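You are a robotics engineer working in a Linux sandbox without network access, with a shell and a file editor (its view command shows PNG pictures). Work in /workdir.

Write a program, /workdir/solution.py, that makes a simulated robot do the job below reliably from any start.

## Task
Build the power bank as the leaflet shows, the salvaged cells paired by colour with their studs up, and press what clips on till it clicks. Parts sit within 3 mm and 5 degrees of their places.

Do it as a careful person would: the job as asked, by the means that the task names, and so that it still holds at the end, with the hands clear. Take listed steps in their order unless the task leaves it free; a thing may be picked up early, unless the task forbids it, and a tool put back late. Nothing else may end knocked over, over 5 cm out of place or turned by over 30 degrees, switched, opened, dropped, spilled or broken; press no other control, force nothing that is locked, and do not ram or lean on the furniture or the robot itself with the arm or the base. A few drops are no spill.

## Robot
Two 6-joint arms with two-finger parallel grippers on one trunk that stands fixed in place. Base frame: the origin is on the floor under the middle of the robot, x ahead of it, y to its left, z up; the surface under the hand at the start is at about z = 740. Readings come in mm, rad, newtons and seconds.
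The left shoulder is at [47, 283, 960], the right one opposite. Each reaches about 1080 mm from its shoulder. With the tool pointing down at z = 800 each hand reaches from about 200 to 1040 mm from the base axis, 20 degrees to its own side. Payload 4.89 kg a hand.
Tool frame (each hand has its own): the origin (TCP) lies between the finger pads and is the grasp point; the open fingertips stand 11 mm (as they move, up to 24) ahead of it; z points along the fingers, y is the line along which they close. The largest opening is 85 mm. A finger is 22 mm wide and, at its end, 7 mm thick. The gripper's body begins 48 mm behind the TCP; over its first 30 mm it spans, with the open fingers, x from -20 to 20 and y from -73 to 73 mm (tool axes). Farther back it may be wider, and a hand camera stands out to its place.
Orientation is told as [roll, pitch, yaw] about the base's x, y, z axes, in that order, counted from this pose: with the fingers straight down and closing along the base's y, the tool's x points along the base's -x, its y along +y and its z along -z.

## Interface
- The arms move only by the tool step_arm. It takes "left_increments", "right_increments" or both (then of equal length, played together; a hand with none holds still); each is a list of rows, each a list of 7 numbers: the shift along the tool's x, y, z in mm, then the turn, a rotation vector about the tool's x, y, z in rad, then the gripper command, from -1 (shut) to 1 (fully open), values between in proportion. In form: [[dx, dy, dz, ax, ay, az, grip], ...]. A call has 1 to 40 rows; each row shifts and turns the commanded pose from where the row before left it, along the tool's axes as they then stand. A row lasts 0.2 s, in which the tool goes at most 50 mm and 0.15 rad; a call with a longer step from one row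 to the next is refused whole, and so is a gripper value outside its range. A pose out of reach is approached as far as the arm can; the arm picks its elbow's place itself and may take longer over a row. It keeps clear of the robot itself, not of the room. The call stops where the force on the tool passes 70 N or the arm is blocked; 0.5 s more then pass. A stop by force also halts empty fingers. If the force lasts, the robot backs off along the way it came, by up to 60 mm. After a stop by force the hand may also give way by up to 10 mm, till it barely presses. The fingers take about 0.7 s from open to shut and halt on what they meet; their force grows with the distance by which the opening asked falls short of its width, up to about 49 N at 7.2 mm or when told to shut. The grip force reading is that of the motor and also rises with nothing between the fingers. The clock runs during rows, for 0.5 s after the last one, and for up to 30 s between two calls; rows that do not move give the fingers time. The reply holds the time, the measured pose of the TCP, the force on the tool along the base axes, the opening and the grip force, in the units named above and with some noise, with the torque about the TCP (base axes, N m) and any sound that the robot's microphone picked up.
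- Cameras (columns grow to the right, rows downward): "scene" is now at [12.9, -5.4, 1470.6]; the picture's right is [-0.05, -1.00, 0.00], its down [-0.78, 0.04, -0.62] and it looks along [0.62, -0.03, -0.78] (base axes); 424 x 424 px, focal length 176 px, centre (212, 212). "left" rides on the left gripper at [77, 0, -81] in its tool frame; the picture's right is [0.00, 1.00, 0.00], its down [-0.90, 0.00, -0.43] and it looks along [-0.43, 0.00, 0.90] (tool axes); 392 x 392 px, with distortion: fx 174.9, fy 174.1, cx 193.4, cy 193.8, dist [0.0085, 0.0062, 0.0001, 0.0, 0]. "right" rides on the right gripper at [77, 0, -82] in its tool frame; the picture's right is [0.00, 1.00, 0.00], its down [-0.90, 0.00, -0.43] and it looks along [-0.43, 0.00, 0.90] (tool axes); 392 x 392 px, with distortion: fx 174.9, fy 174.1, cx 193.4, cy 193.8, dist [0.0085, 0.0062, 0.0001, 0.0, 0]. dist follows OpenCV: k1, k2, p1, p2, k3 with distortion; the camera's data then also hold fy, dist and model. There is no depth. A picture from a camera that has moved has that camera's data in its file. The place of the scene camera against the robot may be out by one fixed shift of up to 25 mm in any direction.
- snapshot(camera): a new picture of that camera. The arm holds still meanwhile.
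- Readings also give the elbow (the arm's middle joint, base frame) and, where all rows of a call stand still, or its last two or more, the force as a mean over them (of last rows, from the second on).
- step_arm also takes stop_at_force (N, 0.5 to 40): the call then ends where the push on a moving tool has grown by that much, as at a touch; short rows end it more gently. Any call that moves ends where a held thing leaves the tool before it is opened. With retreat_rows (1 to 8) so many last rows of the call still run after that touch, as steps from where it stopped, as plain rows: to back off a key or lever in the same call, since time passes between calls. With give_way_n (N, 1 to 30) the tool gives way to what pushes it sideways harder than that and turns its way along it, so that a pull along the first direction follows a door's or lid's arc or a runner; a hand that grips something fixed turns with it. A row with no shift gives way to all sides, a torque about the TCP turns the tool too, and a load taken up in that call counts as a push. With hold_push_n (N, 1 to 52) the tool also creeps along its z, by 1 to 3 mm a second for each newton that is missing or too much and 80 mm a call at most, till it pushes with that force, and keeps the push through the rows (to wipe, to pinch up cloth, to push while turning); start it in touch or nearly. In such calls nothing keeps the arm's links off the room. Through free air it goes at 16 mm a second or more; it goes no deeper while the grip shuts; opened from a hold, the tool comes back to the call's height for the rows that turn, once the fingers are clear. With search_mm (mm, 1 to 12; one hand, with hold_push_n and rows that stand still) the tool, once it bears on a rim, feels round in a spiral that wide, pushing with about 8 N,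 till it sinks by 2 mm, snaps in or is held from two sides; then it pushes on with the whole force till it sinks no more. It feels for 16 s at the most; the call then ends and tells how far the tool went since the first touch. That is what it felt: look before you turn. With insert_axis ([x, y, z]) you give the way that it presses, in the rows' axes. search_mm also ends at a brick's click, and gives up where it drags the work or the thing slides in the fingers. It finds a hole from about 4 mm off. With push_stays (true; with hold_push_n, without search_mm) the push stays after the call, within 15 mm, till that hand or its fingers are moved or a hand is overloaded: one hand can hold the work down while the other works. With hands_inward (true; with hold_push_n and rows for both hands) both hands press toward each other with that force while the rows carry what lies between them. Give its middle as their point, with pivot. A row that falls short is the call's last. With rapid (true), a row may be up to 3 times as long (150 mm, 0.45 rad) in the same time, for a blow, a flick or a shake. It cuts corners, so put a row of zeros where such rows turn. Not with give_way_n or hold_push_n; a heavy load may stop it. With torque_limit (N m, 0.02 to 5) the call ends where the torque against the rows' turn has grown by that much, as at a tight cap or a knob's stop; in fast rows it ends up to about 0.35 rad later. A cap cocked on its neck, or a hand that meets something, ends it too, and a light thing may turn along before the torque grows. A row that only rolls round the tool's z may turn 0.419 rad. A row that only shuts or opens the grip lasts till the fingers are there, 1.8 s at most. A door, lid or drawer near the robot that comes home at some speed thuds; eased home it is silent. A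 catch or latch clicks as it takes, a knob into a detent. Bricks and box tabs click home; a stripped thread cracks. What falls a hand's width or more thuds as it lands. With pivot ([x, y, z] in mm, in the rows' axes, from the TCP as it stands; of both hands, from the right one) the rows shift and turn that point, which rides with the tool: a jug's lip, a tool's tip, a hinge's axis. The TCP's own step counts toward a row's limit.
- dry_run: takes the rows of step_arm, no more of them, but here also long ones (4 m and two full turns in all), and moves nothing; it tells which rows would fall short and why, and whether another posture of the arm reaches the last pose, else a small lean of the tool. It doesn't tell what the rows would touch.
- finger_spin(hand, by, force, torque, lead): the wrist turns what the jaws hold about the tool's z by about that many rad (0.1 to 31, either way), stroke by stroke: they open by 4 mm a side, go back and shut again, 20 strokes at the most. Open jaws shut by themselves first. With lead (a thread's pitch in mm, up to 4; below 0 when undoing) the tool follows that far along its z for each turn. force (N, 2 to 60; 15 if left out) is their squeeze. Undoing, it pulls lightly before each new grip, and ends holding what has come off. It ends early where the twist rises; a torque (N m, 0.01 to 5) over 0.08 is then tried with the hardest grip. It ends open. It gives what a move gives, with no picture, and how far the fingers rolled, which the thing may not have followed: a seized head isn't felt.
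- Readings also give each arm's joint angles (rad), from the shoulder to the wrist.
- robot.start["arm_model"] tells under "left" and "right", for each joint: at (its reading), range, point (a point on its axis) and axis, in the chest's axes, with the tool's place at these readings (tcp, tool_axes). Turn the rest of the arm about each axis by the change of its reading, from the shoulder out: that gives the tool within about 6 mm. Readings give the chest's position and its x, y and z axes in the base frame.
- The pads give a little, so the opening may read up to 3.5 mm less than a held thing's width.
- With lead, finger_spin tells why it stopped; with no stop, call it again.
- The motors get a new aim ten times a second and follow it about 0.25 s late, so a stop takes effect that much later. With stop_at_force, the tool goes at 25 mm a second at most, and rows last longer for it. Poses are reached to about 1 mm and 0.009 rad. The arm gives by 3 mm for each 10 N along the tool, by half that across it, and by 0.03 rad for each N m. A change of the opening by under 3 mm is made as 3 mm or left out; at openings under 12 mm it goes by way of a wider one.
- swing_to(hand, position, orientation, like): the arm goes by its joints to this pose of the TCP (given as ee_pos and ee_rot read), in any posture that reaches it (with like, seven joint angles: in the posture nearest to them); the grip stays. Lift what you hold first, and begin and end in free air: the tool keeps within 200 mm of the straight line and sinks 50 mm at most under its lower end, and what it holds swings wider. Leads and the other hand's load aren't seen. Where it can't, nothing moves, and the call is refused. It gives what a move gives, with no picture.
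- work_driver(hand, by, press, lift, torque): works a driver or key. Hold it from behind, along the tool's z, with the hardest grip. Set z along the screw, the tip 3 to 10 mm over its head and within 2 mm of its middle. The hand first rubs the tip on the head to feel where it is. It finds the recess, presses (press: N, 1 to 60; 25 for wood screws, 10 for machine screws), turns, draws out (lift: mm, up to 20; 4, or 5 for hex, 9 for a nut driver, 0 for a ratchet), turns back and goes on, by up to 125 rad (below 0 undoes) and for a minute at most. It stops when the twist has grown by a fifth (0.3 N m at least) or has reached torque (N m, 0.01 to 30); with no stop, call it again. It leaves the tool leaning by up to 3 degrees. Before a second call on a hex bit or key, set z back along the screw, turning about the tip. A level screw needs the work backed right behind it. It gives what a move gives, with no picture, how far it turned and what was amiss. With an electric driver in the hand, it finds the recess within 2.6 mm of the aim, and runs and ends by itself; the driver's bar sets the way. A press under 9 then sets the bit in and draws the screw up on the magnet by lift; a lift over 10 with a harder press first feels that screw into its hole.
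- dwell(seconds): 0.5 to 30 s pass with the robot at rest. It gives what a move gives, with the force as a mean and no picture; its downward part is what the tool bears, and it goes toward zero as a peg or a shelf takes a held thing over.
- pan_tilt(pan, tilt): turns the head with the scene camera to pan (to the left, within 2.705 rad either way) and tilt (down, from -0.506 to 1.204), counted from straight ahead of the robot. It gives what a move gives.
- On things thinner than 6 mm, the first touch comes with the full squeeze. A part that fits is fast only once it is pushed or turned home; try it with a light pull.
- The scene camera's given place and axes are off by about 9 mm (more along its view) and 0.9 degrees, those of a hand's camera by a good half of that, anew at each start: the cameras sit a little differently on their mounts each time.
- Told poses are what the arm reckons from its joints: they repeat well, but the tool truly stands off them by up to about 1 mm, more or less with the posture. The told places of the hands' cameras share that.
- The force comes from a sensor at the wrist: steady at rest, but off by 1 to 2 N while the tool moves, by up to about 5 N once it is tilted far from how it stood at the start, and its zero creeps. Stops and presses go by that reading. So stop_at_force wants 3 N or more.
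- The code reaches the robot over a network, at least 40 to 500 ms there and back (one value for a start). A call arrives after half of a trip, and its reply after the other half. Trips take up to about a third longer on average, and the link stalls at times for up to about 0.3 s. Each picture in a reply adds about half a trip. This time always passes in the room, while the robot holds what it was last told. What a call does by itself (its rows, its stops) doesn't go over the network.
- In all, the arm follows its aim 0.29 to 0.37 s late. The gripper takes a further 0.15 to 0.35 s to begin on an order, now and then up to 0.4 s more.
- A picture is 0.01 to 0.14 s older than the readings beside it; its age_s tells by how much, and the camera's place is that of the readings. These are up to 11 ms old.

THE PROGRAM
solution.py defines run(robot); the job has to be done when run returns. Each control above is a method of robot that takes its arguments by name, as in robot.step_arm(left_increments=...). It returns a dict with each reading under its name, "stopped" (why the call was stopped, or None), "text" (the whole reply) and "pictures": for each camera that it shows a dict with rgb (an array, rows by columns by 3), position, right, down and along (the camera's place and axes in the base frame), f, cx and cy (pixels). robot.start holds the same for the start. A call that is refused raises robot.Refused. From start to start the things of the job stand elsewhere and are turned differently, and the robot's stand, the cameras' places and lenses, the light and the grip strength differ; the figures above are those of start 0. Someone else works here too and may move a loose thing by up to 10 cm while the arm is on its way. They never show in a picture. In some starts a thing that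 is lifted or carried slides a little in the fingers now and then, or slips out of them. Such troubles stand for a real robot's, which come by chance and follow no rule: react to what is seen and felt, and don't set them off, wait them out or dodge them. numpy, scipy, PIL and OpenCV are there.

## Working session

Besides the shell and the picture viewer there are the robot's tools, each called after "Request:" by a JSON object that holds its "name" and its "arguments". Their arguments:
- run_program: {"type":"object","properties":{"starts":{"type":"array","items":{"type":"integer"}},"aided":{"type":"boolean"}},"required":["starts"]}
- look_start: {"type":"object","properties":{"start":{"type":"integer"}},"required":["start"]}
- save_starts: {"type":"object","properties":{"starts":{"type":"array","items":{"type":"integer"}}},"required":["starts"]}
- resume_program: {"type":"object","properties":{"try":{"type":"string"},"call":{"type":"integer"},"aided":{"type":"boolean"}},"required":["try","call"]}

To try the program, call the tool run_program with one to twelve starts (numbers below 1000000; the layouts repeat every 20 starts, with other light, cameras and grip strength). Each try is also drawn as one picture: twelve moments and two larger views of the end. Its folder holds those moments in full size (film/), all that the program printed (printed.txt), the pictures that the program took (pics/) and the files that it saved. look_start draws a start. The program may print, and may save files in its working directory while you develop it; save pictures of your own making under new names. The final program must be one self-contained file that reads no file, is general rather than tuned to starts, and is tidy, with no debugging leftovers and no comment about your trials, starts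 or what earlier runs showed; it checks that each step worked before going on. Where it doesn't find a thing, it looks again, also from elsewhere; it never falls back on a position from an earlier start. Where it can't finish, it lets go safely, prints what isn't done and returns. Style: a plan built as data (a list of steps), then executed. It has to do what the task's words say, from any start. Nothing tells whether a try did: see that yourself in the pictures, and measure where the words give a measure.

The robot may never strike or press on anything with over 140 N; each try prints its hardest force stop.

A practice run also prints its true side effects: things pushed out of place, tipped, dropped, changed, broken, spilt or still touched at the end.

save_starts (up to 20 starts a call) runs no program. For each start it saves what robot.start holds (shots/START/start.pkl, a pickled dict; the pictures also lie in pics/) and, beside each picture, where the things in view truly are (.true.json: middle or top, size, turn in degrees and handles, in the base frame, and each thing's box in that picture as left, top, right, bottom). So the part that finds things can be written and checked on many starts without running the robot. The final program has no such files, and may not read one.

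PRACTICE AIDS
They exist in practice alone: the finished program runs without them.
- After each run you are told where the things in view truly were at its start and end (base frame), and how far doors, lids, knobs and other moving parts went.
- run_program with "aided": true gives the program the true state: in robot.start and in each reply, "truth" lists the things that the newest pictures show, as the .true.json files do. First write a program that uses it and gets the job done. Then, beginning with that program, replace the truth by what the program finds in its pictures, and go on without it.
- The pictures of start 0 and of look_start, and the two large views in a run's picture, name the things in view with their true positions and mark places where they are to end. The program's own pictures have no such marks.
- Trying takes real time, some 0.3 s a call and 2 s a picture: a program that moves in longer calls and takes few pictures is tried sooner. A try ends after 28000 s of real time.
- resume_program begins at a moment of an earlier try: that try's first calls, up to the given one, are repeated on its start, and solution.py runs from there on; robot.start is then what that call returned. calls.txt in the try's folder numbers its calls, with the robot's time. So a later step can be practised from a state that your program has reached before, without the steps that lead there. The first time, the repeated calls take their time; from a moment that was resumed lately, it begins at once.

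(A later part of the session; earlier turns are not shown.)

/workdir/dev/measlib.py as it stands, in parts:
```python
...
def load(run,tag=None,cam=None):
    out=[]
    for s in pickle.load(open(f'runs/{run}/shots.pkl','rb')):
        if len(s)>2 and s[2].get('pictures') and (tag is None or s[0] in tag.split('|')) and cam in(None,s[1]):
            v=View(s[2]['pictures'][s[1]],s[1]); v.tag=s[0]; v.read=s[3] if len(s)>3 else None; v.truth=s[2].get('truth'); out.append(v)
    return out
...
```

Request:
{"name": "run_program", "arguments": {"starts": [0,1,2,3,4,5], "aided": true}}

```text
start 0: the program ran to its end; ended at 1748 s after 823 calls; force stops 0; side effects: none; picture: runs/017_start0/film.png
truly, at the start (base frame, mm): green round cell middle [577.0, 244.0, 778.0], turned -47.0 degrees; green round cell middle [669.0, 119.0, 778.0], turned -23.0 degrees; pink round cell middle [600.0, 283.0, 778.0], turned -109.0 degrees; pink round cell middle [559.0, 160.0, 778.0], turned -90.0 degrees; blue round cell middle [672.0, 259.0, 778.0], turned -100.0 degrees; blue round cell middle [630.0, 192.0, 778.0], turned 39.0 degrees; white contact plate middle [764.0, 276.0, 751.0], turned -118.0 degrees; blue power board middle [640.0, -108.0, 755.0], turned -158.0 degrees; red fuse link middle [423.0, 119.0, 744.0], turned -153.0 degrees; orange power bank cover middle [666.0, -279.0, 775.0], turned -14.0 degrees; charge display middle [760.0, -99.0, 750.0], turned -19.0 degrees; green power button middle [768.0, 192.0, 751.0], turned 176.0 degrees; white torch lens middle [791.0, -45.0, 753.0], turned -24.0 degrees; black carrying handle middle [552.0, -186.0, 752.0], turned 27.0 degrees; power bank base middle [649.0, 0.0, 757.0], turned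 -90.0 degrees; beige work board middle [759.0, 0.0, 747.0], turned -90.0 degrees
truly, at the end (base frame, mm): green round cell middle [635.0, 44.0, 781.0], turned -96.0 degrees; green round cell middle [663.0, 44.0, 781.0], turned -40.0 degrees; pink round cell middle [636.0, 17.0, 781.0], turned -127.0 degrees; pink round cell middle [663.0, 17.0, 781.0], turned -92.0 degrees; blue round cell middle [636.0, -10.0, 781.0], turned -127.0 degrees; blue round cell middle [663.0, -10.0, 781.0], turned 33.0 degrees; white contact plate middle [764.0, 276.0, 751.0], turned -118.0 degrees; blue power board middle [650.0, -47.0, 789.0], turned -90.0 degrees; red fuse link middle [423.0, 119.0, 744.0], turned -153.0 degrees; orange power bank cover middle [666.0, -279.0, 775.0], turned -14.0 degrees; charge display middle [760.0, -99.0, 750.0], turned -19.0 degrees; green power button middle [768.0, 192.0, 751.0], turned 176.0 degrees; white torch lens middle [791.0, -45.0, 753.0], turned -24.0 degrees; black carrying handle middle [552.0, -186.0, 752.0], turned 27.0 degrees; black barrel plug middle [458.0, -504.0, 745.0], turned -90.0 degrees; black barrel plug middle [458.0, -556.0, 745.0], turned -90.0 degrees
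board: the board does not sit in its place
board: the board is not to be found
board: the board is not to be found
board: the board is not to be found
board: the board is not to be found
board: the board is not to be found
Not done: board, plate, fuse, cover, display, button, lens, handle

start 1: the program ran to its end; ended at 687 s after 347 calls; force stops 0; side effects: none; picture: runs/017_start1/film.png
truly, at the start (base frame, mm): green round cell middle [544.0, 206.0, 778.0], turned 23.0 degrees; green round cell middle [619.0, 180.0, 778.0], turned 109.0 degrees; pink round cell middle [593.0, 277.0, 778.0], turned -101.0 degrees; pink round cell middle [509.0, 160.0, 778.0], turned -90.0 degrees; blue round cell middle [649.0, 239.0, 778.0], turned -13.0 degrees; blue round cell middle [582.0, 141.0, 778.0], turned -54.0 degrees; white contact plate middle [717.0, 231.0, 751.0], turned 113.0 degrees; blue power board middle [482.0, -283.0, 755.0], turned 76.0 degrees; red fuse link middle [445.0, 289.0, 748.0], turned 107.0 degrees; orange power bank cover middle [711.0, -139.0, 775.0], turned -92.0 degrees; charge display middle [555.0, -109.0, 750.0], turned 142.0 degrees; green power button middle [545.0, 30.0, 751.0], turned -91.0 degrees; white torch lens middle [441.0, -211.0, 750.0], turned -69.0 degrees; black carrying handle middle [642.0, -264.0, 752.0], turned 102.0 degrees; power bank base middle [599.0, 0.0, 757.0], turned -90.0 degrees; beige work board middle [709.0, 0.0, 747.0], turned -90.0 degrees
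truly, at the end (base frame, mm): green round cell middle [612.0, 46.0, 781.0], turned 73.0 degrees; pink round cell middle [585.0, 19.0, 781.0], turned -128.0 degrees; pink round cell middle [612.0, 19.0, 781.0], turned -111.0 degrees; blue round cell middle [585.0, -9.0, 781.0], turned -50.0 degrees; blue round cell middle [612.0, -8.0, 781.0], turned -87.0 degrees; white contact plate middle [724.0, 11.0, 750.0], turned -98.0 degrees; blue power board middle [599.0, -46.0, 789.0], turned -90.0 degrees; orange power bank cover middle [711.0, -139.0, 775.0], turned -92.0 degrees; charge display middle [555.0, -109.0, 750.0], turned 142.0 degrees; white torch lens middle [441.0, -211.0, 750.0], turned -69.0 degrees; black carrying handle middle [642.0, -264.0, 752.0], turned 102.0 degrees; black barrel plug middle [408.0, -504.0, 745.0], turned -90.0 degrees; black barrel plug middle [408.0, -556.0, 745.0], turned -90.0 degrees; black lead middle [302.0, -530.0, 742.0]; blue slim plug middle [407.0, -620.0, 744.0], turned -90.0 degrees; blue wide plug middle [408.0, -672.0, 744.0], turned -90.0 degrees
plate: the plate slipped out of the fingers
plate: the fingers cannot get at the plate
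plate: the fingers cannot get at the plate
plate: the fingers cannot get at the plate
plate: the fingers cannot get at the plate
plate: the fingers cannot get at the plate
Not done: plate, fuse, cover, display, button, lens, handle

start 2: the program ran to its end; ended at 402 s after 243 calls; force stops 0; side effects: none; picture: runs/017_start2/film.png
truly, at the start (base frame, mm): green round cell middle [509.0, 115.0, 778.0], turned -90.0 degrees; green round cell middle [640.0, 8.0, 778.0], turned 93.0 degrees; pink round cell middle [559.0, 200.0, 778.0], turned -32.0 degrees; pink round cell middle [509.0, 60.0, 778.0], turned -90.0 degrees; blue round cell middle [680.0, 160.0, 778.0], turned -55.0 degrees; blue round cell middle [574.0, 96.0, 778.0], turned 118.0 degrees; white contact plate middle [714.0, 90.0, 751.0], turned -90.0 degrees; blue power board middle [543.0, -223.0, 755.0], turned -48.0 degrees; red fuse link middle [440.0, 20.0, 747.0], turned -114.0 degrees; orange power bank cover middle [691.0, -362.0, 775.0], turned 8.0 degrees; charge display middle [470.0, -156.0, 750.0], turned 179.0 degrees; green power button middle [441.0, -97.0, 745.0], turned 134.0 degrees; white torch lens middle [551.0, -284.0, 753.0], turned -16.0 degrees; black carrying handle middle [694.0, -171.0, 752.0], turned 88.0 degrees; power bank base middle [599.0, -100.0, 757.0], turned -90.0 degrees; black barrel plug middle [408.0, -604.0, 745.0], turned -90.0 degrees
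truly, at the end (base frame, mm): green round cell middle [585.0, -56.0, 781.0], turned -93.0 degrees; green round cell middle [612.0, -56.0, 781.0], turned 99.0 degrees; pink round cell middle [585.0, -84.0, 781.0], turned -56.0 degrees; pink round cell middle [612.0, -84.0, 781.0], turned -124.0 degrees; blue round cell middle [585.0, -111.0, 781.0], turned -87.0 degrees; blue round cell middle [612.0, -111.0, 781.0], turned 75.0 degrees; white contact plate middle [714.0, 90.0, 751.0], turned -90.0 degrees; blue power board middle [543.0, -223.0, 755.0], turned -48.0 degrees; red fuse link middle [440.0, 20.0, 747.0], turned -114.0 degrees; orange power bank cover middle [691.0, -362.0, 775.0], turned 8.0 degrees; charge display middle [470.0, -156.0, 750.0], turned 179.0 degrees; green power button middle [441.0, -97.0, 745.0], turned 134.0 degrees; white torch lens middle [551.0, -284.0, 753.0], turned -16.0 degrees; black carrying handle middle [694.0, -171.0, 752.0], turned 88.0 degrees; black barrel plug middle [408.0, -604.0, 745.0], turned -90.0 degrees; black barrel plug middle [408.0, -656.0, 745.0], turned -90.0 degrees
board: the fingers cannot get at the board
board: the fingers cannot get at the board
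board: the fingers cannot get at the board
board: the fingers cannot get at the board
board: the fingers cannot get at the board
board: the fingers cannot get at the board
Not done: board, plate, fuse, cover, display, button, lens, handle

start 3: the program ran to its end; ended at 48 s after 30 calls; force stops 0; side effects: none; picture: runs/017_start3/film.png
truly, at the start (base frame, mm): green round cell middle [582.0, 163.0, 778.0], turned 70.0 degrees; green round cell middle [676.0, 40.0, 778.0], turned -26.0 degrees; pink round cell middle [605.0, 238.0, 778.0], turned -141.0 degrees; pink round cell middle [561.0, 49.0, 778.0], turned -90.0 degrees; blue round cell middle [667.0, 193.0, 778.0], turned -15.0 degrees; blue round cell middle [597.0, 106.0, 778.0], turned -15.0 degrees; white contact plate middle [693.0, 297.0, 751.0], turned -127.0 degrees; blue power board middle [720.0, -133.0, 755.0], turned -34.0 degrees; red fuse link middle [523.0, 86.0, 750.0], turned 77.0 degrees; orange power bank cover middle [761.0, -313.0, 775.0], turned 104.0 degrees; charge display middle [517.0, -291.0, 750.0], turned -148.0 degrees; green power button middle [549.0, -60.0, 751.0], turned -90.0 degrees; white torch lens middle [573.0, -162.0, 753.0], turned 82.0 degrees; black carrying handle middle [646.0, -294.0, 752.0], turned -170.0 degrees; black barrel plug middle [458.0, -554.0, 745.0], turned -90.0 degrees; power bank base middle [649.0, -50.0, 757.0], turned -90.0 degrees
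truly, at the end (base frame, mm): green round cell middle [582.0, 163.0, 778.0], turned 70.0 degrees; green round cell middle [676.0, 40.0, 778.0], turned -26.0 degrees; pink round cell middle [561.0, 49.0, 778.0], turned -90.0 degrees; blue round cell middle [667.0, 193.0, 778.0], turned -15.0 degrees; blue round cell middle [597.0, 106.0, 778.0], turned -15.0 degrees; blue power board middle [720.0, -133.0, 755.0], turned -34.0 degrees; orange power bank cover middle [761.0, -313.0, 775.0], turned 104.0 degrees; charge display middle [517.0, -291.0, 750.0], turned -148.0 degrees; green power button middle [549.0, -60.0, 751.0], turned -90.0 degrees; white torch lens middle [573.0, -162.0, 753.0], turned 82.0 degrees; black carrying handle middle [646.0, -294.0, 752.0], turned -170.0 degrees; leaflet middle [918.0, -50.0, 879.0], turned -90.0 degrees; beige work board middle [759.0, -50.0, 747.0], turned -90.0 degrees; power bank base middle [649.0, -50.0, 757.0], turned -90.0 degrees; black barrel plug middle [458.0, -554.0, 745.0], turned -90.0 degrees; black barrel plug middle [458.0, -606.0, 745.0], turned -90.0 degrees
the left hand finds no clear way
the left hand finds no clear way
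Not done: green cell, green cell, pink cell, pink cell, blue cell, blue cell, board, plate, fuse, cover, display, button, lens, handle

start 4: the program ran to its end; ended at 31 s after 16 calls; force stops 0; side effects: none; picture: runs/017_start4/film.png
truly, at the start (base frame, mm): green round cell middle [559.0, 265.0, 778.0], turned -90.0 degrees; green round cell middle [682.0, 237.0, 778.0], turned -96.0 degrees; pink round cell middle [601.0, 448.0, 772.0], turned 46.0 degrees; pink round cell middle [559.0, 210.0, 778.0], turned -90.0 degrees; blue round cell middle [681.0, 308.0, 778.0], turned -109.0 degrees; blue round cell middle [598.0, 192.0, 778.0], turned -166.0 degrees; white contact plate middle [559.0, 107.0, 751.0], turned 132.0 degrees; blue power board middle [551.0, -247.0, 755.0], turned -106.0 degrees; red fuse link middle [489.0, 196.0, 744.0], turned 87.0 degrees; orange power bank cover middle [765.0, -67.0, 775.0], turned -98.0 degrees; charge display middle [510.0, -149.0, 750.0], turned -7.0 degrees; green power button middle [641.0, 256.0, 751.0], turned -174.0 degrees; white torch lens middle [654.0, -249.0, 753.0], turned -44.0 degrees; black carrying handle middle [632.0, -79.0, 752.0], turned 61.0 degrees; power bank base middle [649.0, 50.0, 757.0], turned -90.0 degrees; beige work board middle [759.0, 50.0, 747.0], turned -90.0 degrees
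truly, at the end (base frame, mm): green round cell middle [559.0, 265.0, 778.0], turned -90.0 degrees; green round cell middle [682.0, 237.0, 778.0], turned -96.0 degrees; pink round cell middle [601.0, 448.0, 772.0], turned 46.0 degrees; pink round cell middle [559.0, 210.0, 778.0], turned -90.0 degrees; blue round cell middle [681.0, 308.0, 778.0], turned -109.0 degrees; blue round cell middle [598.0, 192.0, 778.0], turned -166.0 degrees; white contact plate middle [559.0, 107.0, 751.0], turned 132.0 degrees; blue power board middle [551.0, -247.0, 755.0], turned -106.0 degrees; red fuse link middle [489.0, 196.0, 744.0], turned 87.0 degrees; orange power bank cover middle [765.0, -67.0, 775.0], turned -98.0 degrees; charge display middle [510.0, -149.0, 750.0], turned -7.0 degrees; green power button middle [641.0, 256.0, 751.0], turned -174.0 degrees; white torch lens middle [654.0, -249.0, 753.0], turned -44.0 degrees; black carrying handle middle [632.0, -79.0, 752.0], turned 61.0 degrees; black barrel plug middle [458.0, -454.0, 745.0], turned -90.0 degrees; black barrel plug middle [458.0, -506.0, 745.0], turned -90.0 degrees
the right hand finds no clear way
Not done: green cell, green cell, pink cell, pink cell, blue cell, blue cell, board, plate, fuse, cover, display, button, lens, handle

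start 5: the program ran to its end; ended at 41 s after 30 calls; force stops 0; side effects: none; picture: runs/017_start5/film.png
truly, at the start (base frame, mm): green round cell middle [559.0, 165.0, 778.0], turned -90.0 degrees; green round cell middle [713.0, 16.0, 778.0], turned -113.0 degrees; pink round cell middle [672.0, 197.0, 778.0], turned 112.0 degrees; pink round cell middle [622.0, 147.0, 778.0], turned -8.0 degrees; blue round cell middle [711.0, 173.0, 778.0], turned 37.0 degrees; blue round cell middle [654.0, 63.0, 778.0], turned 29.0 degrees; white contact plate middle [755.0, 93.0, 751.0], turned 168.0 degrees; blue power board middle [529.0, -233.0, 755.0], turned -4.0 degrees; red fuse link middle [430.0, -26.0, 744.0], turned 112.0 degrees; orange power bank cover middle [747.0, -174.0, 775.0], turned 88.0 degrees; charge display middle [768.0, -324.0, 750.0], turned -114.0 degrees; green power button middle [744.0, 215.0, 751.0], turned -124.0 degrees; white torch lens middle [627.0, -141.0, 753.0], turned -95.0 degrees; black carrying handle middle [561.0, -348.0, 752.0], turned 103.0 degrees; power bank base middle [649.0, -50.0, 757.0], turned -90.0 degrees; beige work board middle [759.0, -50.0, 747.0], turned -90.0 degrees
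truly, at the end (base frame, mm): green round cell middle [713.0, 16.0, 778.0], turned -113.0 degrees; pink round cell middle [672.0, 197.0, 778.0], turned 112.0 degrees; pink round cell middle [622.0, 147.0, 778.0], turned -8.0 degrees; blue round cell middle [711.0, 173.0, 778.0], turned 37.0 degrees; blue round cell middle [654.0, 63.0, 778.0], turned 29.0 degrees; white contact plate middle [755.0, 93.0, 751.0], turned 168.0 degrees; blue power board middle [529.0, -233.0, 755.0], turned -4.0 degrees; red fuse link middle [430.0, -26.0, 744.0], turned 112.0 degrees; orange power bank cover middle [747.0, -174.0, 775.0], turned 88.0 degrees; charge display middle [768.0, -324.0, 750.0], turned -114.0 degrees; green power button middle [744.0, 215.0, 751.0], turned -124.0 degrees; white torch lens middle [627.0, -141.0, 753.0], turned -95.0 degrees; black carrying handle middle [561.0, -348.0, 752.0], turned 103.0 degrees; leaflet middle [918.0, -50.0, 879.0], turned -90.0 degrees; beige work board middle [759.0, -50.0, 747.0], turned -90.0 degrees; power bank base middle [649.0, -50.0, 757.0], turned -90.0 degrees
the left hand finds no clear way
the left hand finds no clear way
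Not done: green cell, green cell, pink cell, pink cell, blue cell, blue cell, board, plate, fuse, cover, display, button, lens, handle
```

```bash
cd /workdir; for s in 3 4 5; do echo "--- $s"; cut -c1-330 runs/017_start$s/log.txt | tail -9; done
```

```text
--- 3
  46 #29 !! TROUBLE in travel the left hand finds no clear way
  46 #29 free_hands
  48 #30 !! TROUBLE in travel the left hand finds no clear way
--- 4
  24 #14 !! TROUBLE in travel the right hand finds no clear way
  24 #14 free_hands
--- 5
  39 #29 !! TROUBLE in travel the left hand finds no clear way
  39 #29 free_hands
  41 #30 !! TROUBLE in travel the left hand finds no clear way
```

```bash
cd /workdir; grep -n "STEP board" runs/017_start0/log.txt | head -2; awk '/STEP board/{c++} c==1' runs/017_start0/log.txt | cut -c1-220 | head -50; grep -E "stock|calibrate" runs/017_start[012]/log.txt | cut -c1-360 | head -12
```

```text
150: 406 #215 ==== STEP board 6
186: 496 #255 ==== STEP board 6
 406 #215 ==== STEP board 6
 414 #219    rec board 0.83/0.78 [(2373, 0), (1632, 180), (1555, 180)]
 414 #219    rec handle 0.81/0.88 [(1048, 0), (-183, 180)]
 414 #219 examine board 2 [ 638.7 -109.   755.5] [ -28.   -90.  -130.2] [([640.0, -108.0, 755.0], -158.0, 89)]
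 414 #219 pick r [ 633.2 -111.2  770.8][ 0.  -0.  21.8] 58
 430 #225    arm r [6] [633.1, -111.6, 770.4] F [-0.5, -0.1, 0.4] w 58.4 
 430 #226    fit pick 1 moved [0.3 0.6 0.5] [ 0. -0. -0.]
 430 #226    rate pick merit 1700 share 0.62 outline 0.72
 430 #226    fit pick 3 moved [-0.   0.3  0.4] [ 0. -0. -0.]
 433 #227 grip r 44.0 off [-0.3  0.  -0.8][-0. -0. -0.]
 433 #228    held board truth-exp in tool [-1.1 -0.1  0.9] tilt 89 yaw -137.0 [ 88.1 -89.9 113.8]
 435 #229 pass_on
 442 #232    held board truth-exp in tool [-1.5 -0.3  1.2] tilt 44 yaw -89.0 [ -0.1 -45.2 -90. ]
 448 #234    held board truth-exp in tool [-1.5 -0.3  1.2] tilt 44 yaw -89.0 [ -0.1 -45.2 -90. ]
 448 #234    fit pass_on 2 moved [-0.2  1.3  0.4] [1.2 0.6 0.7]
 448 #234    rate pass_on merit 905 share 0.53 outline 0.76
 456 #236    arm l [6] [550.4, 33.6, 934.6] F [-0.8, -1.8, -3.2] w 25.6 
 458 #237 grip l 12.0 off [-0.1  0.   0.7][ 0. -0. -0.]
 458 #238    held board truth-exp in tool [-0.6  0.4 -0.3] tilt 44 yaw -89.0 [ -1.  -43.9 -88.8]
 458 #238    held board truth-exp in tool [-1.5 -0.3  1.2] tilt 44 yaw -89.0 [ -0.1 -45.2 -90. ]
 467 #241 insert l
 467 #241 line_up
 471 #244    held board truth-exp in tool [-0.7  0.7  0.1] tilt 0 yaw -90.0 [ -0.3  -0.1 -89.8]
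 471 #244    fit line_up 1 moved [0.1 0.1 0.1] [-0. -0. -0.]
 476 #246    arm l [5] [648.8, -44.4, 833.2] F [-0.6, -0.9, 0.8] w 12.0 stopped in row 11 (left hand): force
 478 #247    arm l [12] [648.9, -44.9, 833.2] F [-0.5, -0.7, 1.3] w 12.0 stopped in row 6 (left hand): force
 481 #248    arm l [24] [648.9, -44.5, 831.8] F [-0.2, 0.4, 1.4] w 12.0 heard: snap | stopped in row 11 (left hand): force
 485 #250 click True
 485 #250 check_fitted
 494 #254    fit locate_work 2 moved [0.4 0.1 0. ] [ 0.  -0.   0.4]
 494 #254    rate locate_work merit 4419 share 0.54 outline 0.81
 494 #254 work l [648.8  -0.4 746. ][  0.    0.  -89.5] [([649.0, 0.0, 757.0], -90.0, 0)]
 494 #254    fit check_fitted 2 moved [ 0.4 -0.2  0.9] [-0.2 -0.9  0. ]
 494 #254    rate check_fitted merit 336 share 0.13 outline 0.86
 494 #254 !! TROUBLE in check_fitted the board does not sit in its place
 494 #254 free_hands
runs/017_start0/log.txt:  62 #35 calibrate True [648.4  -0.1 746. ][  0.    0.  -90.1] [([649.0, 0.0, 757.0], -90.0, 0)] ['[-2.1 -6.1 -5.4][-0.3  0.  -0.1]', '[-0.7 -3.7 -7.3][-0.5  0.2 -0.2]']
runs/017_start0/log.txt:  62 #35 stock 14 cov(665,-278|92) pla(764,275|78) gre(668,118|71) gre(576,243|67) pin(600,282|70) pin(560,159|51) blu(630,191|62) blu(672,258|54) boa(639,-108|84) han(551,-185|90) dis(759,-98|84) fus(422,119|69) but(767,191|90) len(788,-45|65)
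runs/017_start0/log.txt: 511 #264 stock 7 cov(665,-278|92) pla(764,275|78) han(551,-186|90) dis(759,-98|84) fus(422,119|69) but(767,191|90) len(788,-45|65)
runs/017_start0/log.txt: 542 #282 stock 7 cov(665,-278|92) pla(764,275|78) han(551,-186|90) dis(759,-98|84) fus(422,119|69) but(767,191|90) len(788,-45|65)
runs/017_start0/log.txt: 580 #300 stock 7 cov(665,-278|92) pla(764,275|78) han(551,-186|90) dis(759,-98|84) fus(422,119|69) but(767,191|90) len(788,-45|65)
runs/017_start0/log.txt: 604 #310 stock 7 cov(665,-278|92) pla(764,275|78) han(551,-186|90) dis(759,-98|84) fus(422,119|69) but(767,191|90) len(788,-45|65)
runs/017_start0/log.txt: 627 #320 stock 7 cov(665,-279|84) pla(764,275|75) han(551,-185|90) dis(759,-99|84) fus(422,119|65) but(767,191|90) len(789,-46|62)
runs/017_start0/log.txt: 668 #338 stock 7 cov(665,-279|84) pla(764,275|75) han(551,-185|90) dis(759,-99|84) fus(422,119|65) but(767,191|90) len(789,-46|62)
runs/017_start0/log.txt: 703 #356 stock 7 cov(665,-279|84) pla(764,275|75) han(551,-185|90) dis(759,-99|84) fus(422,119|65) but(767,191|90) len(789,-46|62)
runs/017_start0/log.txt: 726 #366 stock 7 cov(665,-279|84) pla(764,275|75) han(551,-185|90) dis(759,-99|84) fus(422,119|65) but(767,191|90) len(789,-46|62)
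runs/017_start0/log.txt: 749 #376 stock 7 cov(665,-279|84) pla(764,275|75) han(551,-185|90) dis(759,-99|84) fus(422,119|65) but(767,191|90) len(789,-46|62)
runs/017_start0/log.txt: 781 #394 stock 7 cov(665,-279|84) pla(764,275|75) han(551,-185|90) dis(759,-99|84) fus(422,119|65) but(767,191|90) len(789,-46|62)
```

```bash
cd /workdir; cat dev/tl.py; ls shots/3 shots/3/pics 2>/dev/null | head -20; python3 -c "
import json,glob
f=sorted(glob.glob('shots/3/**/*scene*.true.json',recursive=True)); print(f); d=json.load(open(f[0])); print(d if isinstance(d,dict) and len(str(d))<600 else str(d)[:1500])"; ls -la --time-style=full-iso runs/017_start*/log.txt
```

```text
import pickle,glob,sys,os,time
import numpy as np
for f in sorted(glob.glob('/workdir/src/*.py')): exec(compile(open(f).read(),f,'exec'))
np.set_printoptions(suppress=True,precision=2,linewidth=200)
RUNS=sorted(glob.glob('/workdir/runs/01[45]_*'),key=lambda r:r[-2:])
def toolpose(r,h): return pose(r[h+'_ee_pos'],Rotation.from_euler('xyz',r[h+'_ee_rot']).as_matrix())@DOWN
class Cam:
    def __init__(s): s.mount=np.eye(4); s.white=np.ones(3)
def dataset(run):
    S=pickle.load(open(run+'/shots.pkl','rb')); cams={'left':Cam(),'right':Cam()}; V=[]; truth={}
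    if os.path.exists(run+'/cams.pkl'):
        for k,d in pickle.load(open(run+'/cams.pkl','rb')).items(): cams[k].__dict__.update(d)
    for tag,side,r,last in S[1:]:
        v=View(r['pictures'][side],cams[side]); v.tag=tag; v.side=side; v.rgb=r['pictures'][side]['rgb']
        v.hands=[Body(gripper(round(last[h+'_gripper_width'])),toolpose(last,h)) for h in cams]; V.append(v)
        for t in r['truth']: truth[t['name'],tuple(t['centre'])]=t
    return V,cams,list(truth.values())
def overlay(items,out='/workdir/v/a.png',half=40,scale=4,cols=4,others=[]):
    ims=[]
    for v,b,*lab in items:
        c=np.round(v.project(b.centre)).astype(int); M=np.array([[-scale,0,(half+c[0])*scale],[0,-scale,(half+c[1])*scale]],float)
        im=cv2.warpAffine(v.rgb[:,:,::-1].copy(),M,(2*half*scale,)*2,flags=cv2.INTER_CUBIC); im=(255*(im/255.)**.75).astype(np.uint8)
        p=v.edges_of(b,others)[0]
        for q in v.project(apply(b.pose,p)):
            a=np.round(M@[*q,1]).astype(int)
            if 0<=a.min() and a.max()<im.shape[0]-1: im[a[1]:a[1]+1+(scale>3),a[0]:a[0]+1+(scale>3)]=(0,255,255)
        if lab: cv2.putText(im,str(lab[0]),(2,12),0,.45,(255,255,0))
        ims.append(im)
    while len(ims)%cols: ims.append(ims[0]*0)
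    cv2.imwrite(out,np.vstack([np.hstack(ims[i:i+cols]) for i in range(0,len(ims),cols)]))
def euler(T): return Rotation.from_matrix(T[:3,:3]).as_euler('xyz',True)

def kind_of(name):
    if 'bank base' in name: return BASE_KIND
    if 'work board' in name: return None
    if 'round cell' in name: return KINDS.get(name.split()[0]+' cell')
    return next((k for n,k in KINDS.items() if name.endswith(n) or n in('fuse',) and n in name),None)
def true_body(t):
    k=kind_of(t['name'])
    if not k: return None
    m=k.model; R=turn(Z,t['yaw'])
    if k.name in('cover','handle'): R=R@turn(X,90)
    if k.name=='board': R=R@turn(Y,-90)
    if 'cell' in k.name and t['tilt']>45: R=turn(Z,t['yaw']-90)@turn(Y,90)
    b=Body(m,pose(t['centre'])@R@shift(*-m.centre)); flat=t['tilt'] in(0,89,90) and t['foot_top_z'][0]>=740
    if flat: b=b.moved(shift(z=(746 if t['foot_top_z'][0]>743 else 740)-b.bottom))
    b.__dict__.update(kind=k,t=t,flat=flat)
    return b
shots/3:
pics
start.pkl

shots/3/pics:
000_left.json
000_left.png
000_left.true.json
000_right.json
000_right.png
000_right.true.json
000_scene.json
000_scene.png
000_scene.true.json
['shots/3/pics/000_scene.true.json']
{'time_s': 0.0, 'things': [{'name': 'green round cell', 'centre': [582.0, 163.0, 778.0], 'size': [18.0, 18.0, 65.0], 'yaw': 70.0, 'tilt': 0, 'foot_top_z': [746.0, 811.0], 'box': [178, 248, 183, 259]}, {'name': 'green round cell', 'centre': [676.0, 40.0, 778.0], 'size': [18.0, 18.0, 65.0], 'yaw': -26.0, 'tilt': 0, 'foot_top_z': [746.0, 811.0], 'box': [205, 234, 209, 245]}, {'name': 'pink round cell', 'centre': [605.0, 238.0, 778.0], 'size': [18.0, 18.0, 65.0], 'yaw': -141.0, 'tilt': 0, 'foot_top_z': [746.0, 811.0], 'box': [163, 244, 169, 255]}, {'name': 'pink round cell', 'centre': [561.0, 49.0, 778.0], 'size': [18.0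, 18.0, 65.0], 'yaw': -90.0, 'tilt': 0, 'foot_top_z': [746.0, 811.0], 'box': [202, 252, 206, 264]}, {'name': 'blue round cell', 'centre': [667.0, 193.0, 778.0], 'size': [18.0, 18.0, 65.0], 'yaw': -15.0, 'tilt': 0, 'foot_top_z': [746.0, 811.0], 'box': [175, 235, 180, 246]}, {'name': 'blue round cell', 'centre': [597.0, 106.0, 778.0], 'size': [18.0, 18.0, 65.0], 'yaw': -15.0, 'tilt': 0, 'foot_top_z': [746.0, 811.0], 'box': [190, 246, 195, 257]}, {'name': 'white contact plate', 'centre': [693.0, 297.0, 751.0], 'size': [77.0, 50.0, 11.0], 'yaw': -127.0, 'tilt': 7, 'foot_top_z': [740.0, 761.0], 'box': [151, 234, 168, 246]}, {'name': 'blue power board', 'centre': [720.0, -133.0, 755.0], 'size': [18.0, 44.0, 66.0], 'yaw': -34.0, 'tilt': 89, 'foot_top_z': [745.0, 764.0], 'box': [234, 233, 245, 244]}, {'name': 'red fuse link', 'centre': [523.0, 86.0, 750.0], 'size': [35.0, 
-rw-r--r-- 1 agent agent 18340 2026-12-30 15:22:52.310058092 +0000 runs/017_start0/log.txt
-rw-r--r-- 1 agent agent 16210 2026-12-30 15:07:34.458024545 +0000 runs/017_start1/log.txt
-rw-r--r-- 1 agent agent 12397 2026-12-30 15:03:51.934016412 +0000 runs/017_start2/log.txt
-rw-r--r-- 1 agent agent   146 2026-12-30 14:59:08.162006040 +0000 runs/017_start3/log.txt
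-rw-r--r-- 1 agent agent    84 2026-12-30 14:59:02.174005822 +0000 runs/017_start4/log.txt
-rw-r--r-- 1 agent agent   146 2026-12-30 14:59:03.894005884 +0000 runs/017_start5/log.txt
```

```bash
cd /workdir; awk '/STEP plate/{c++} c==1||c==2' runs/017_start1/log.txt | cut -c1-220 | head -40; echo; awk '/STEP board/{c++} c==1' runs/017_start2/log.txt | cut -c1-220 | head; grep -E "stock|calibrate" runs/017_start[12]/log.txt | cut -c1-360 | head -8
```

```text
 512 #269 ==== STEP plate 7
 521 #273    rec plate 0.82/0.76 [(3062, 0), (2787, 180), (2785, 180)]
 521 #273 examine plate 2 [716.4 232.3 751.7] [  0.    0.  112.8] [([717.0, 231.0, 751.0], 113.0, 0)]
 521 #273 pick l [716.4 232.3 769.5][ -0.   -0.  -67.2] 64
 528 #277    arm l [6] [715.8, 232.2, 768.9] F [0.2, 0.5, 0.3] w 64.5 
 528 #278    fit pick 1 moved [0.2 0.1 0.3] [-0.  -0.  -0.1]
 528 #278    rate pick merit 2709 share 0.74 outline 0.93
 528 #278    fit pick 3 moved [ 0.1 -0.   0.1] [-0.  -0.  -0.1]
 531 #279 grip l 49.5 off [-0.2  0.  -0.7][ 0.  -0.1  0. ]
 531 #280    held plate truth-exp in tool [-1.  -0.2  1.3] tilt 0 yaw 113.0 [  0.    0.1 112.7]
 534 #281 insert l
 534 #281 line_up
 540 #282    arm l [] [598.7, 19.4, 847.0] F [0.1, 0.9, -0.3] w 0.0 stopped in row 26 (left hand): the held thing left the tool; the commanded pose is now the measured one
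 540 #282 !! TROUBLE in play the plate slipped out of the fingers
 540 #282 free_hands
 542 #283 ==== STEP plate 7
 542 #283 examine plate 0 [598.7  19.5 751.5] [ -0.    0.  -90.2] [([716.0, 231.0, 751.0], 113.0, 0)]
 542 #283 survey
 569 #300 stock 7 cov(713,-137|86) han(642,-262|88) dis(556,-107|70) fus(445,290|73) but(544,31|90) len(440,-208|91) pla(724,13|74)
 583 #305    rec plate 0.80/0.65 [(2977, 0), (2954, 180), (2603, 180)]
 591 #309    rec plate 0.75/0.62 [(2788, 0), (2784, 180), (2439, 180)]
 591 #309    rec cover 0.92/0.97 [(5287, 0), (5132, 180), (5006, 180)]
 591 #309 examine plate 4 [723.7  13.  750.5] [180.   0.  82.] [([724.0, 11.0, 750.0], -98.0, 178)]
 591 #309 shift_aside
 591 #309 !! TROUBLE in shift_aside the fingers cannot get at the plate
 591 #309 free_hands

 339 #212 ==== STEP board 6
 346 #216    rec board 0.84/0.80 [(2413, 0), (1717, 180), (1138, 180)]
 346 #216    rec display 0.68/1.00 [(791, 0), (412, 180), (88, 180)]
 346 #216    rec lens 0.52/0.90 [(190, 0), (218, 90), (209, 180)]
 346 #216 examine board 2 [ 542.5 -225.7  755.7] [-16.6 -90.  -31.5] [([543.0, -223.0, 755.0], -48.0, 89)]
 346 #216 shift_aside
 346 #216 !! TROUBLE in shift_aside the fingers cannot get at the board
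 346 #216 free_hands
runs/017_start1/log.txt:  60 #35 calibrate True [598.4   1.2 746. ][  0.    0.  -90.1] [([599.0, 0.0, 757.0], -90.0, 0)] ['[ 3.4  6.5 -1.5][-0.2  0.   0.1]', '[ 2.5 -9.1 -3.8][-0.3 -0.1  0.1]']
runs/017_start1/log.txt:  60 #35 stock 14 cov(713,-137|86) pla(718,231|72) gre(619,180|63) gre(545,206|61) pin(593,277|75) pin(508,161|42) blu(581,141|70) blu(648,239|57) boa(482,-281|89) han(642,-262|88) dis(556,-107|70) fus(445,290|73) but(544,31|90) len(441,-208|91)
runs/017_start1/log.txt: 569 #300 stock 7 cov(713,-137|86) han(642,-262|88) dis(556,-107|70) fus(445,290|73) but(544,31|90) len(440,-208|91) pla(724,13|74)
runs/017_start2/log.txt:  53 #35 calibrate True [ 597.8 -101.3  746. ][  0.   0. -90.] [([599.0, -100.0, 757.0], -90.0, 0)] ['[-1.8 -2.  -7. ][-0.5 -0.2  0.3]', '[ 0.7  1.3 -1.3][ 0.3  0.1 -0.6]']
runs/017_start2/log.txt:  53 #35 stock 14 cov(691,-363|63) pla(713,88|80) gre(639,6|77) gre(508,112|55) pin(558,198|79) pin(508,57|75) blu(573,94|82) blu(679,158|72) boa(543,-224|91) han(693,-172|85) dis(469,-156|71) fus(440,19|55) but(440,-97|87) len(553,-286|74)
```

```bash
cd /workdir; ls runs/017_start1 runs/017_start1/film; sed -n 278,286p runs/017_start1/calls.txt | cut -c1-250; cat runs/017_start1/printed.txt | head -5; grep -c . runs/017_start1/calls.txt; grep -n "held" runs/017_start[012]/log.txt | awk -F'held' '{print $1,$2}' | cut -c14-120 | awk 'NR%2==0' | head -40
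```

```text
runs/017_start1:
calls.txt
film
film.png
log.txt
pics
printed.txt
shots.pkl
solution.py

runs/017_start1/film:
00_0s.png
01_26s.png
02_75s.png
03_102s.png
04_127s.png
05_160s.png
06_225s.png
07_283s.png
08_354s.png
09_438s.png
10_605s.png
11_687s.png
278 528.8 s snapshot
279 531.3 s step_arm
280 531.6 s snapshot
281 533.8 s step_arm
282 539.9 s step_arm
283 541.9 s step_arm
284 545.2 s step_arm
285 545.5 s snapshot
286 547.9 s step_arm
plate: the plate slipped out of the fingers
plate: the fingers cannot get at the plate
plate: the fingers cannot get at the plate
plate: the fingers cannot get at the plate
plate: the fingers cannot get at the plate
347
t0/log.txt:16:  97 #49      green cell truth-exp in tool [-1.8 -0.1 -0.6] tilt 0 yaw -34.0 [  0.1   0.1 -30
t0/log.txt:41: 152 #78      green cell truth-exp in tool [ 0.5 -0.2  0.1] tilt 0 yaw -100.0 [  0.3  -0.1 -2
t0/log.txt:65: 207 #108      pink cell truth-exp in tool [-0.6  0.5 -0.2] tilt 1 yaw -96.0 [-0.  -0.1  0.5]
t0/log.txt:89: 260 #136      pink cell truth-exp in tool [-0.4 -0.6 -0.6] tilt 1 yaw -135.0 [  0.2   0.1 -2
t0/log.txt:113: 321 #170      blue cell truth-exp in tool [ 0.1 -0.1 -0.8] tilt 0 yaw 31.0 [-0.1  0.   0.4]
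t0/log.txt:138: 377 #200      blue cell truth-exp in tool [-0.1  0.5 -1.5] tilt 1 yaw -123.0 [ -0.2   0.1 -
t0/log.txt:162: 442 #232      board truth-exp in tool [-1.5 -0.3  1.2] tilt 44 yaw -89.0 [ -0.1 -45.2 -90. 
t0/log.txt:168: 458 #238      board truth-exp in tool [-0.6  0.4 -0.3] tilt 44 yaw -89.0 [ -1.  -43.9 -88.8
t0/log.txt:172: 471 #244      board truth-exp in tool [-0.7  0.7  0.1] tilt 0 yaw -90.0 [ -0.3  -0.1 -89.8]
t1/log.txt:21: 107 #55      green cell truth-exp in tool [ 0.3 -0.4 -0.3] tilt 1 yaw 76.0 [ -0.2  -0.1 -30.
t1/log.txt:46: 162 #86      green cell truth-exp in tool [-0.8  0.9 -0.2] tilt 1 yaw 18.0 [0.  0.  0.2]
t1/log.txt:70: 216 #116      pink cell truth-exp in tool [-0.4 -0.2 -0.9] tilt 1 yaw -111.0 [ -0.1  -0.1 -3
t1/log.txt:95: 269 #145      pink cell truth-exp in tool [-0.4 -0.9 -0.6] tilt 2 yaw -132.0 [ -0.1   0.2 -3
t1/log.txt:119: 319 #173      blue cell truth-exp in tool [-0.8  0.3 -0. ] tilt 1 yaw -91.0 [ -0.1   0.2 -3
t1/log.txt:144: 368 #199      blue cell truth-exp in tool [-0.1 -1.1 -1.1] tilt 2 yaw -49.0 [  0.   -0.1 -6
t1/log.txt:168: 438 #231      board truth-exp in tool [-0.1  0.1  0.7] tilt 44 yaw -91.0 [ -0.  -45.  -90.1
t1/log.txt:174: 456 #239      board truth-exp in tool [-0.5  0.7 -0. ] tilt 44 yaw -90.0 [  0.  -44.5 -90.2
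t1/log.txt:178: 467 #244      board truth-exp in tool [-0.6  0.8 -0. ] tilt 0 yaw -90.0 [ -0.1  -0.2 -90.3]
t1/log.txt:206: 540 #282    arm l [] [598.7, 19.4, 847.0] F [0.1, 0.9, -0.3] w 0.0 stopped in row 26 (left 
t2/log.txt:16:  81 #47      green cell truth-exp in tool [-0.3  1.5 -0.5] tilt 1 yaw 98.0 [-0.3 -0.1  0.1]
t2/log.txt:42: 131 #80      green cell truth-exp in tool [-1.1  1.2 -0.1] tilt 1 yaw -88.0 [-0.1  0.2  0.4]
t2/log.txt:67: 180 #112      pink cell truth-exp in tool [0.3 1.3 0.2] tilt 0 yaw -120.0 [ -0.2  -0.  -30. 
t2/log.txt:91: 221 #137      pink cell truth-exp in tool [-0.5  1.1 -0.6] tilt 1 yaw -59.0 [ -0.1   0.1 -30
t2/log.txt:115: 264 #165      blue cell truth-exp in tool [-0.7  0.9 -1.1] tilt 1 yaw 78.0 [  0.3   0.4 -29
t2/log.txt:140: 311 #194      blue cell truth-exp in tool [-0.8  1.6  0.3] tilt 2 yaw -85.0 [  0.2   0.3 -2
```

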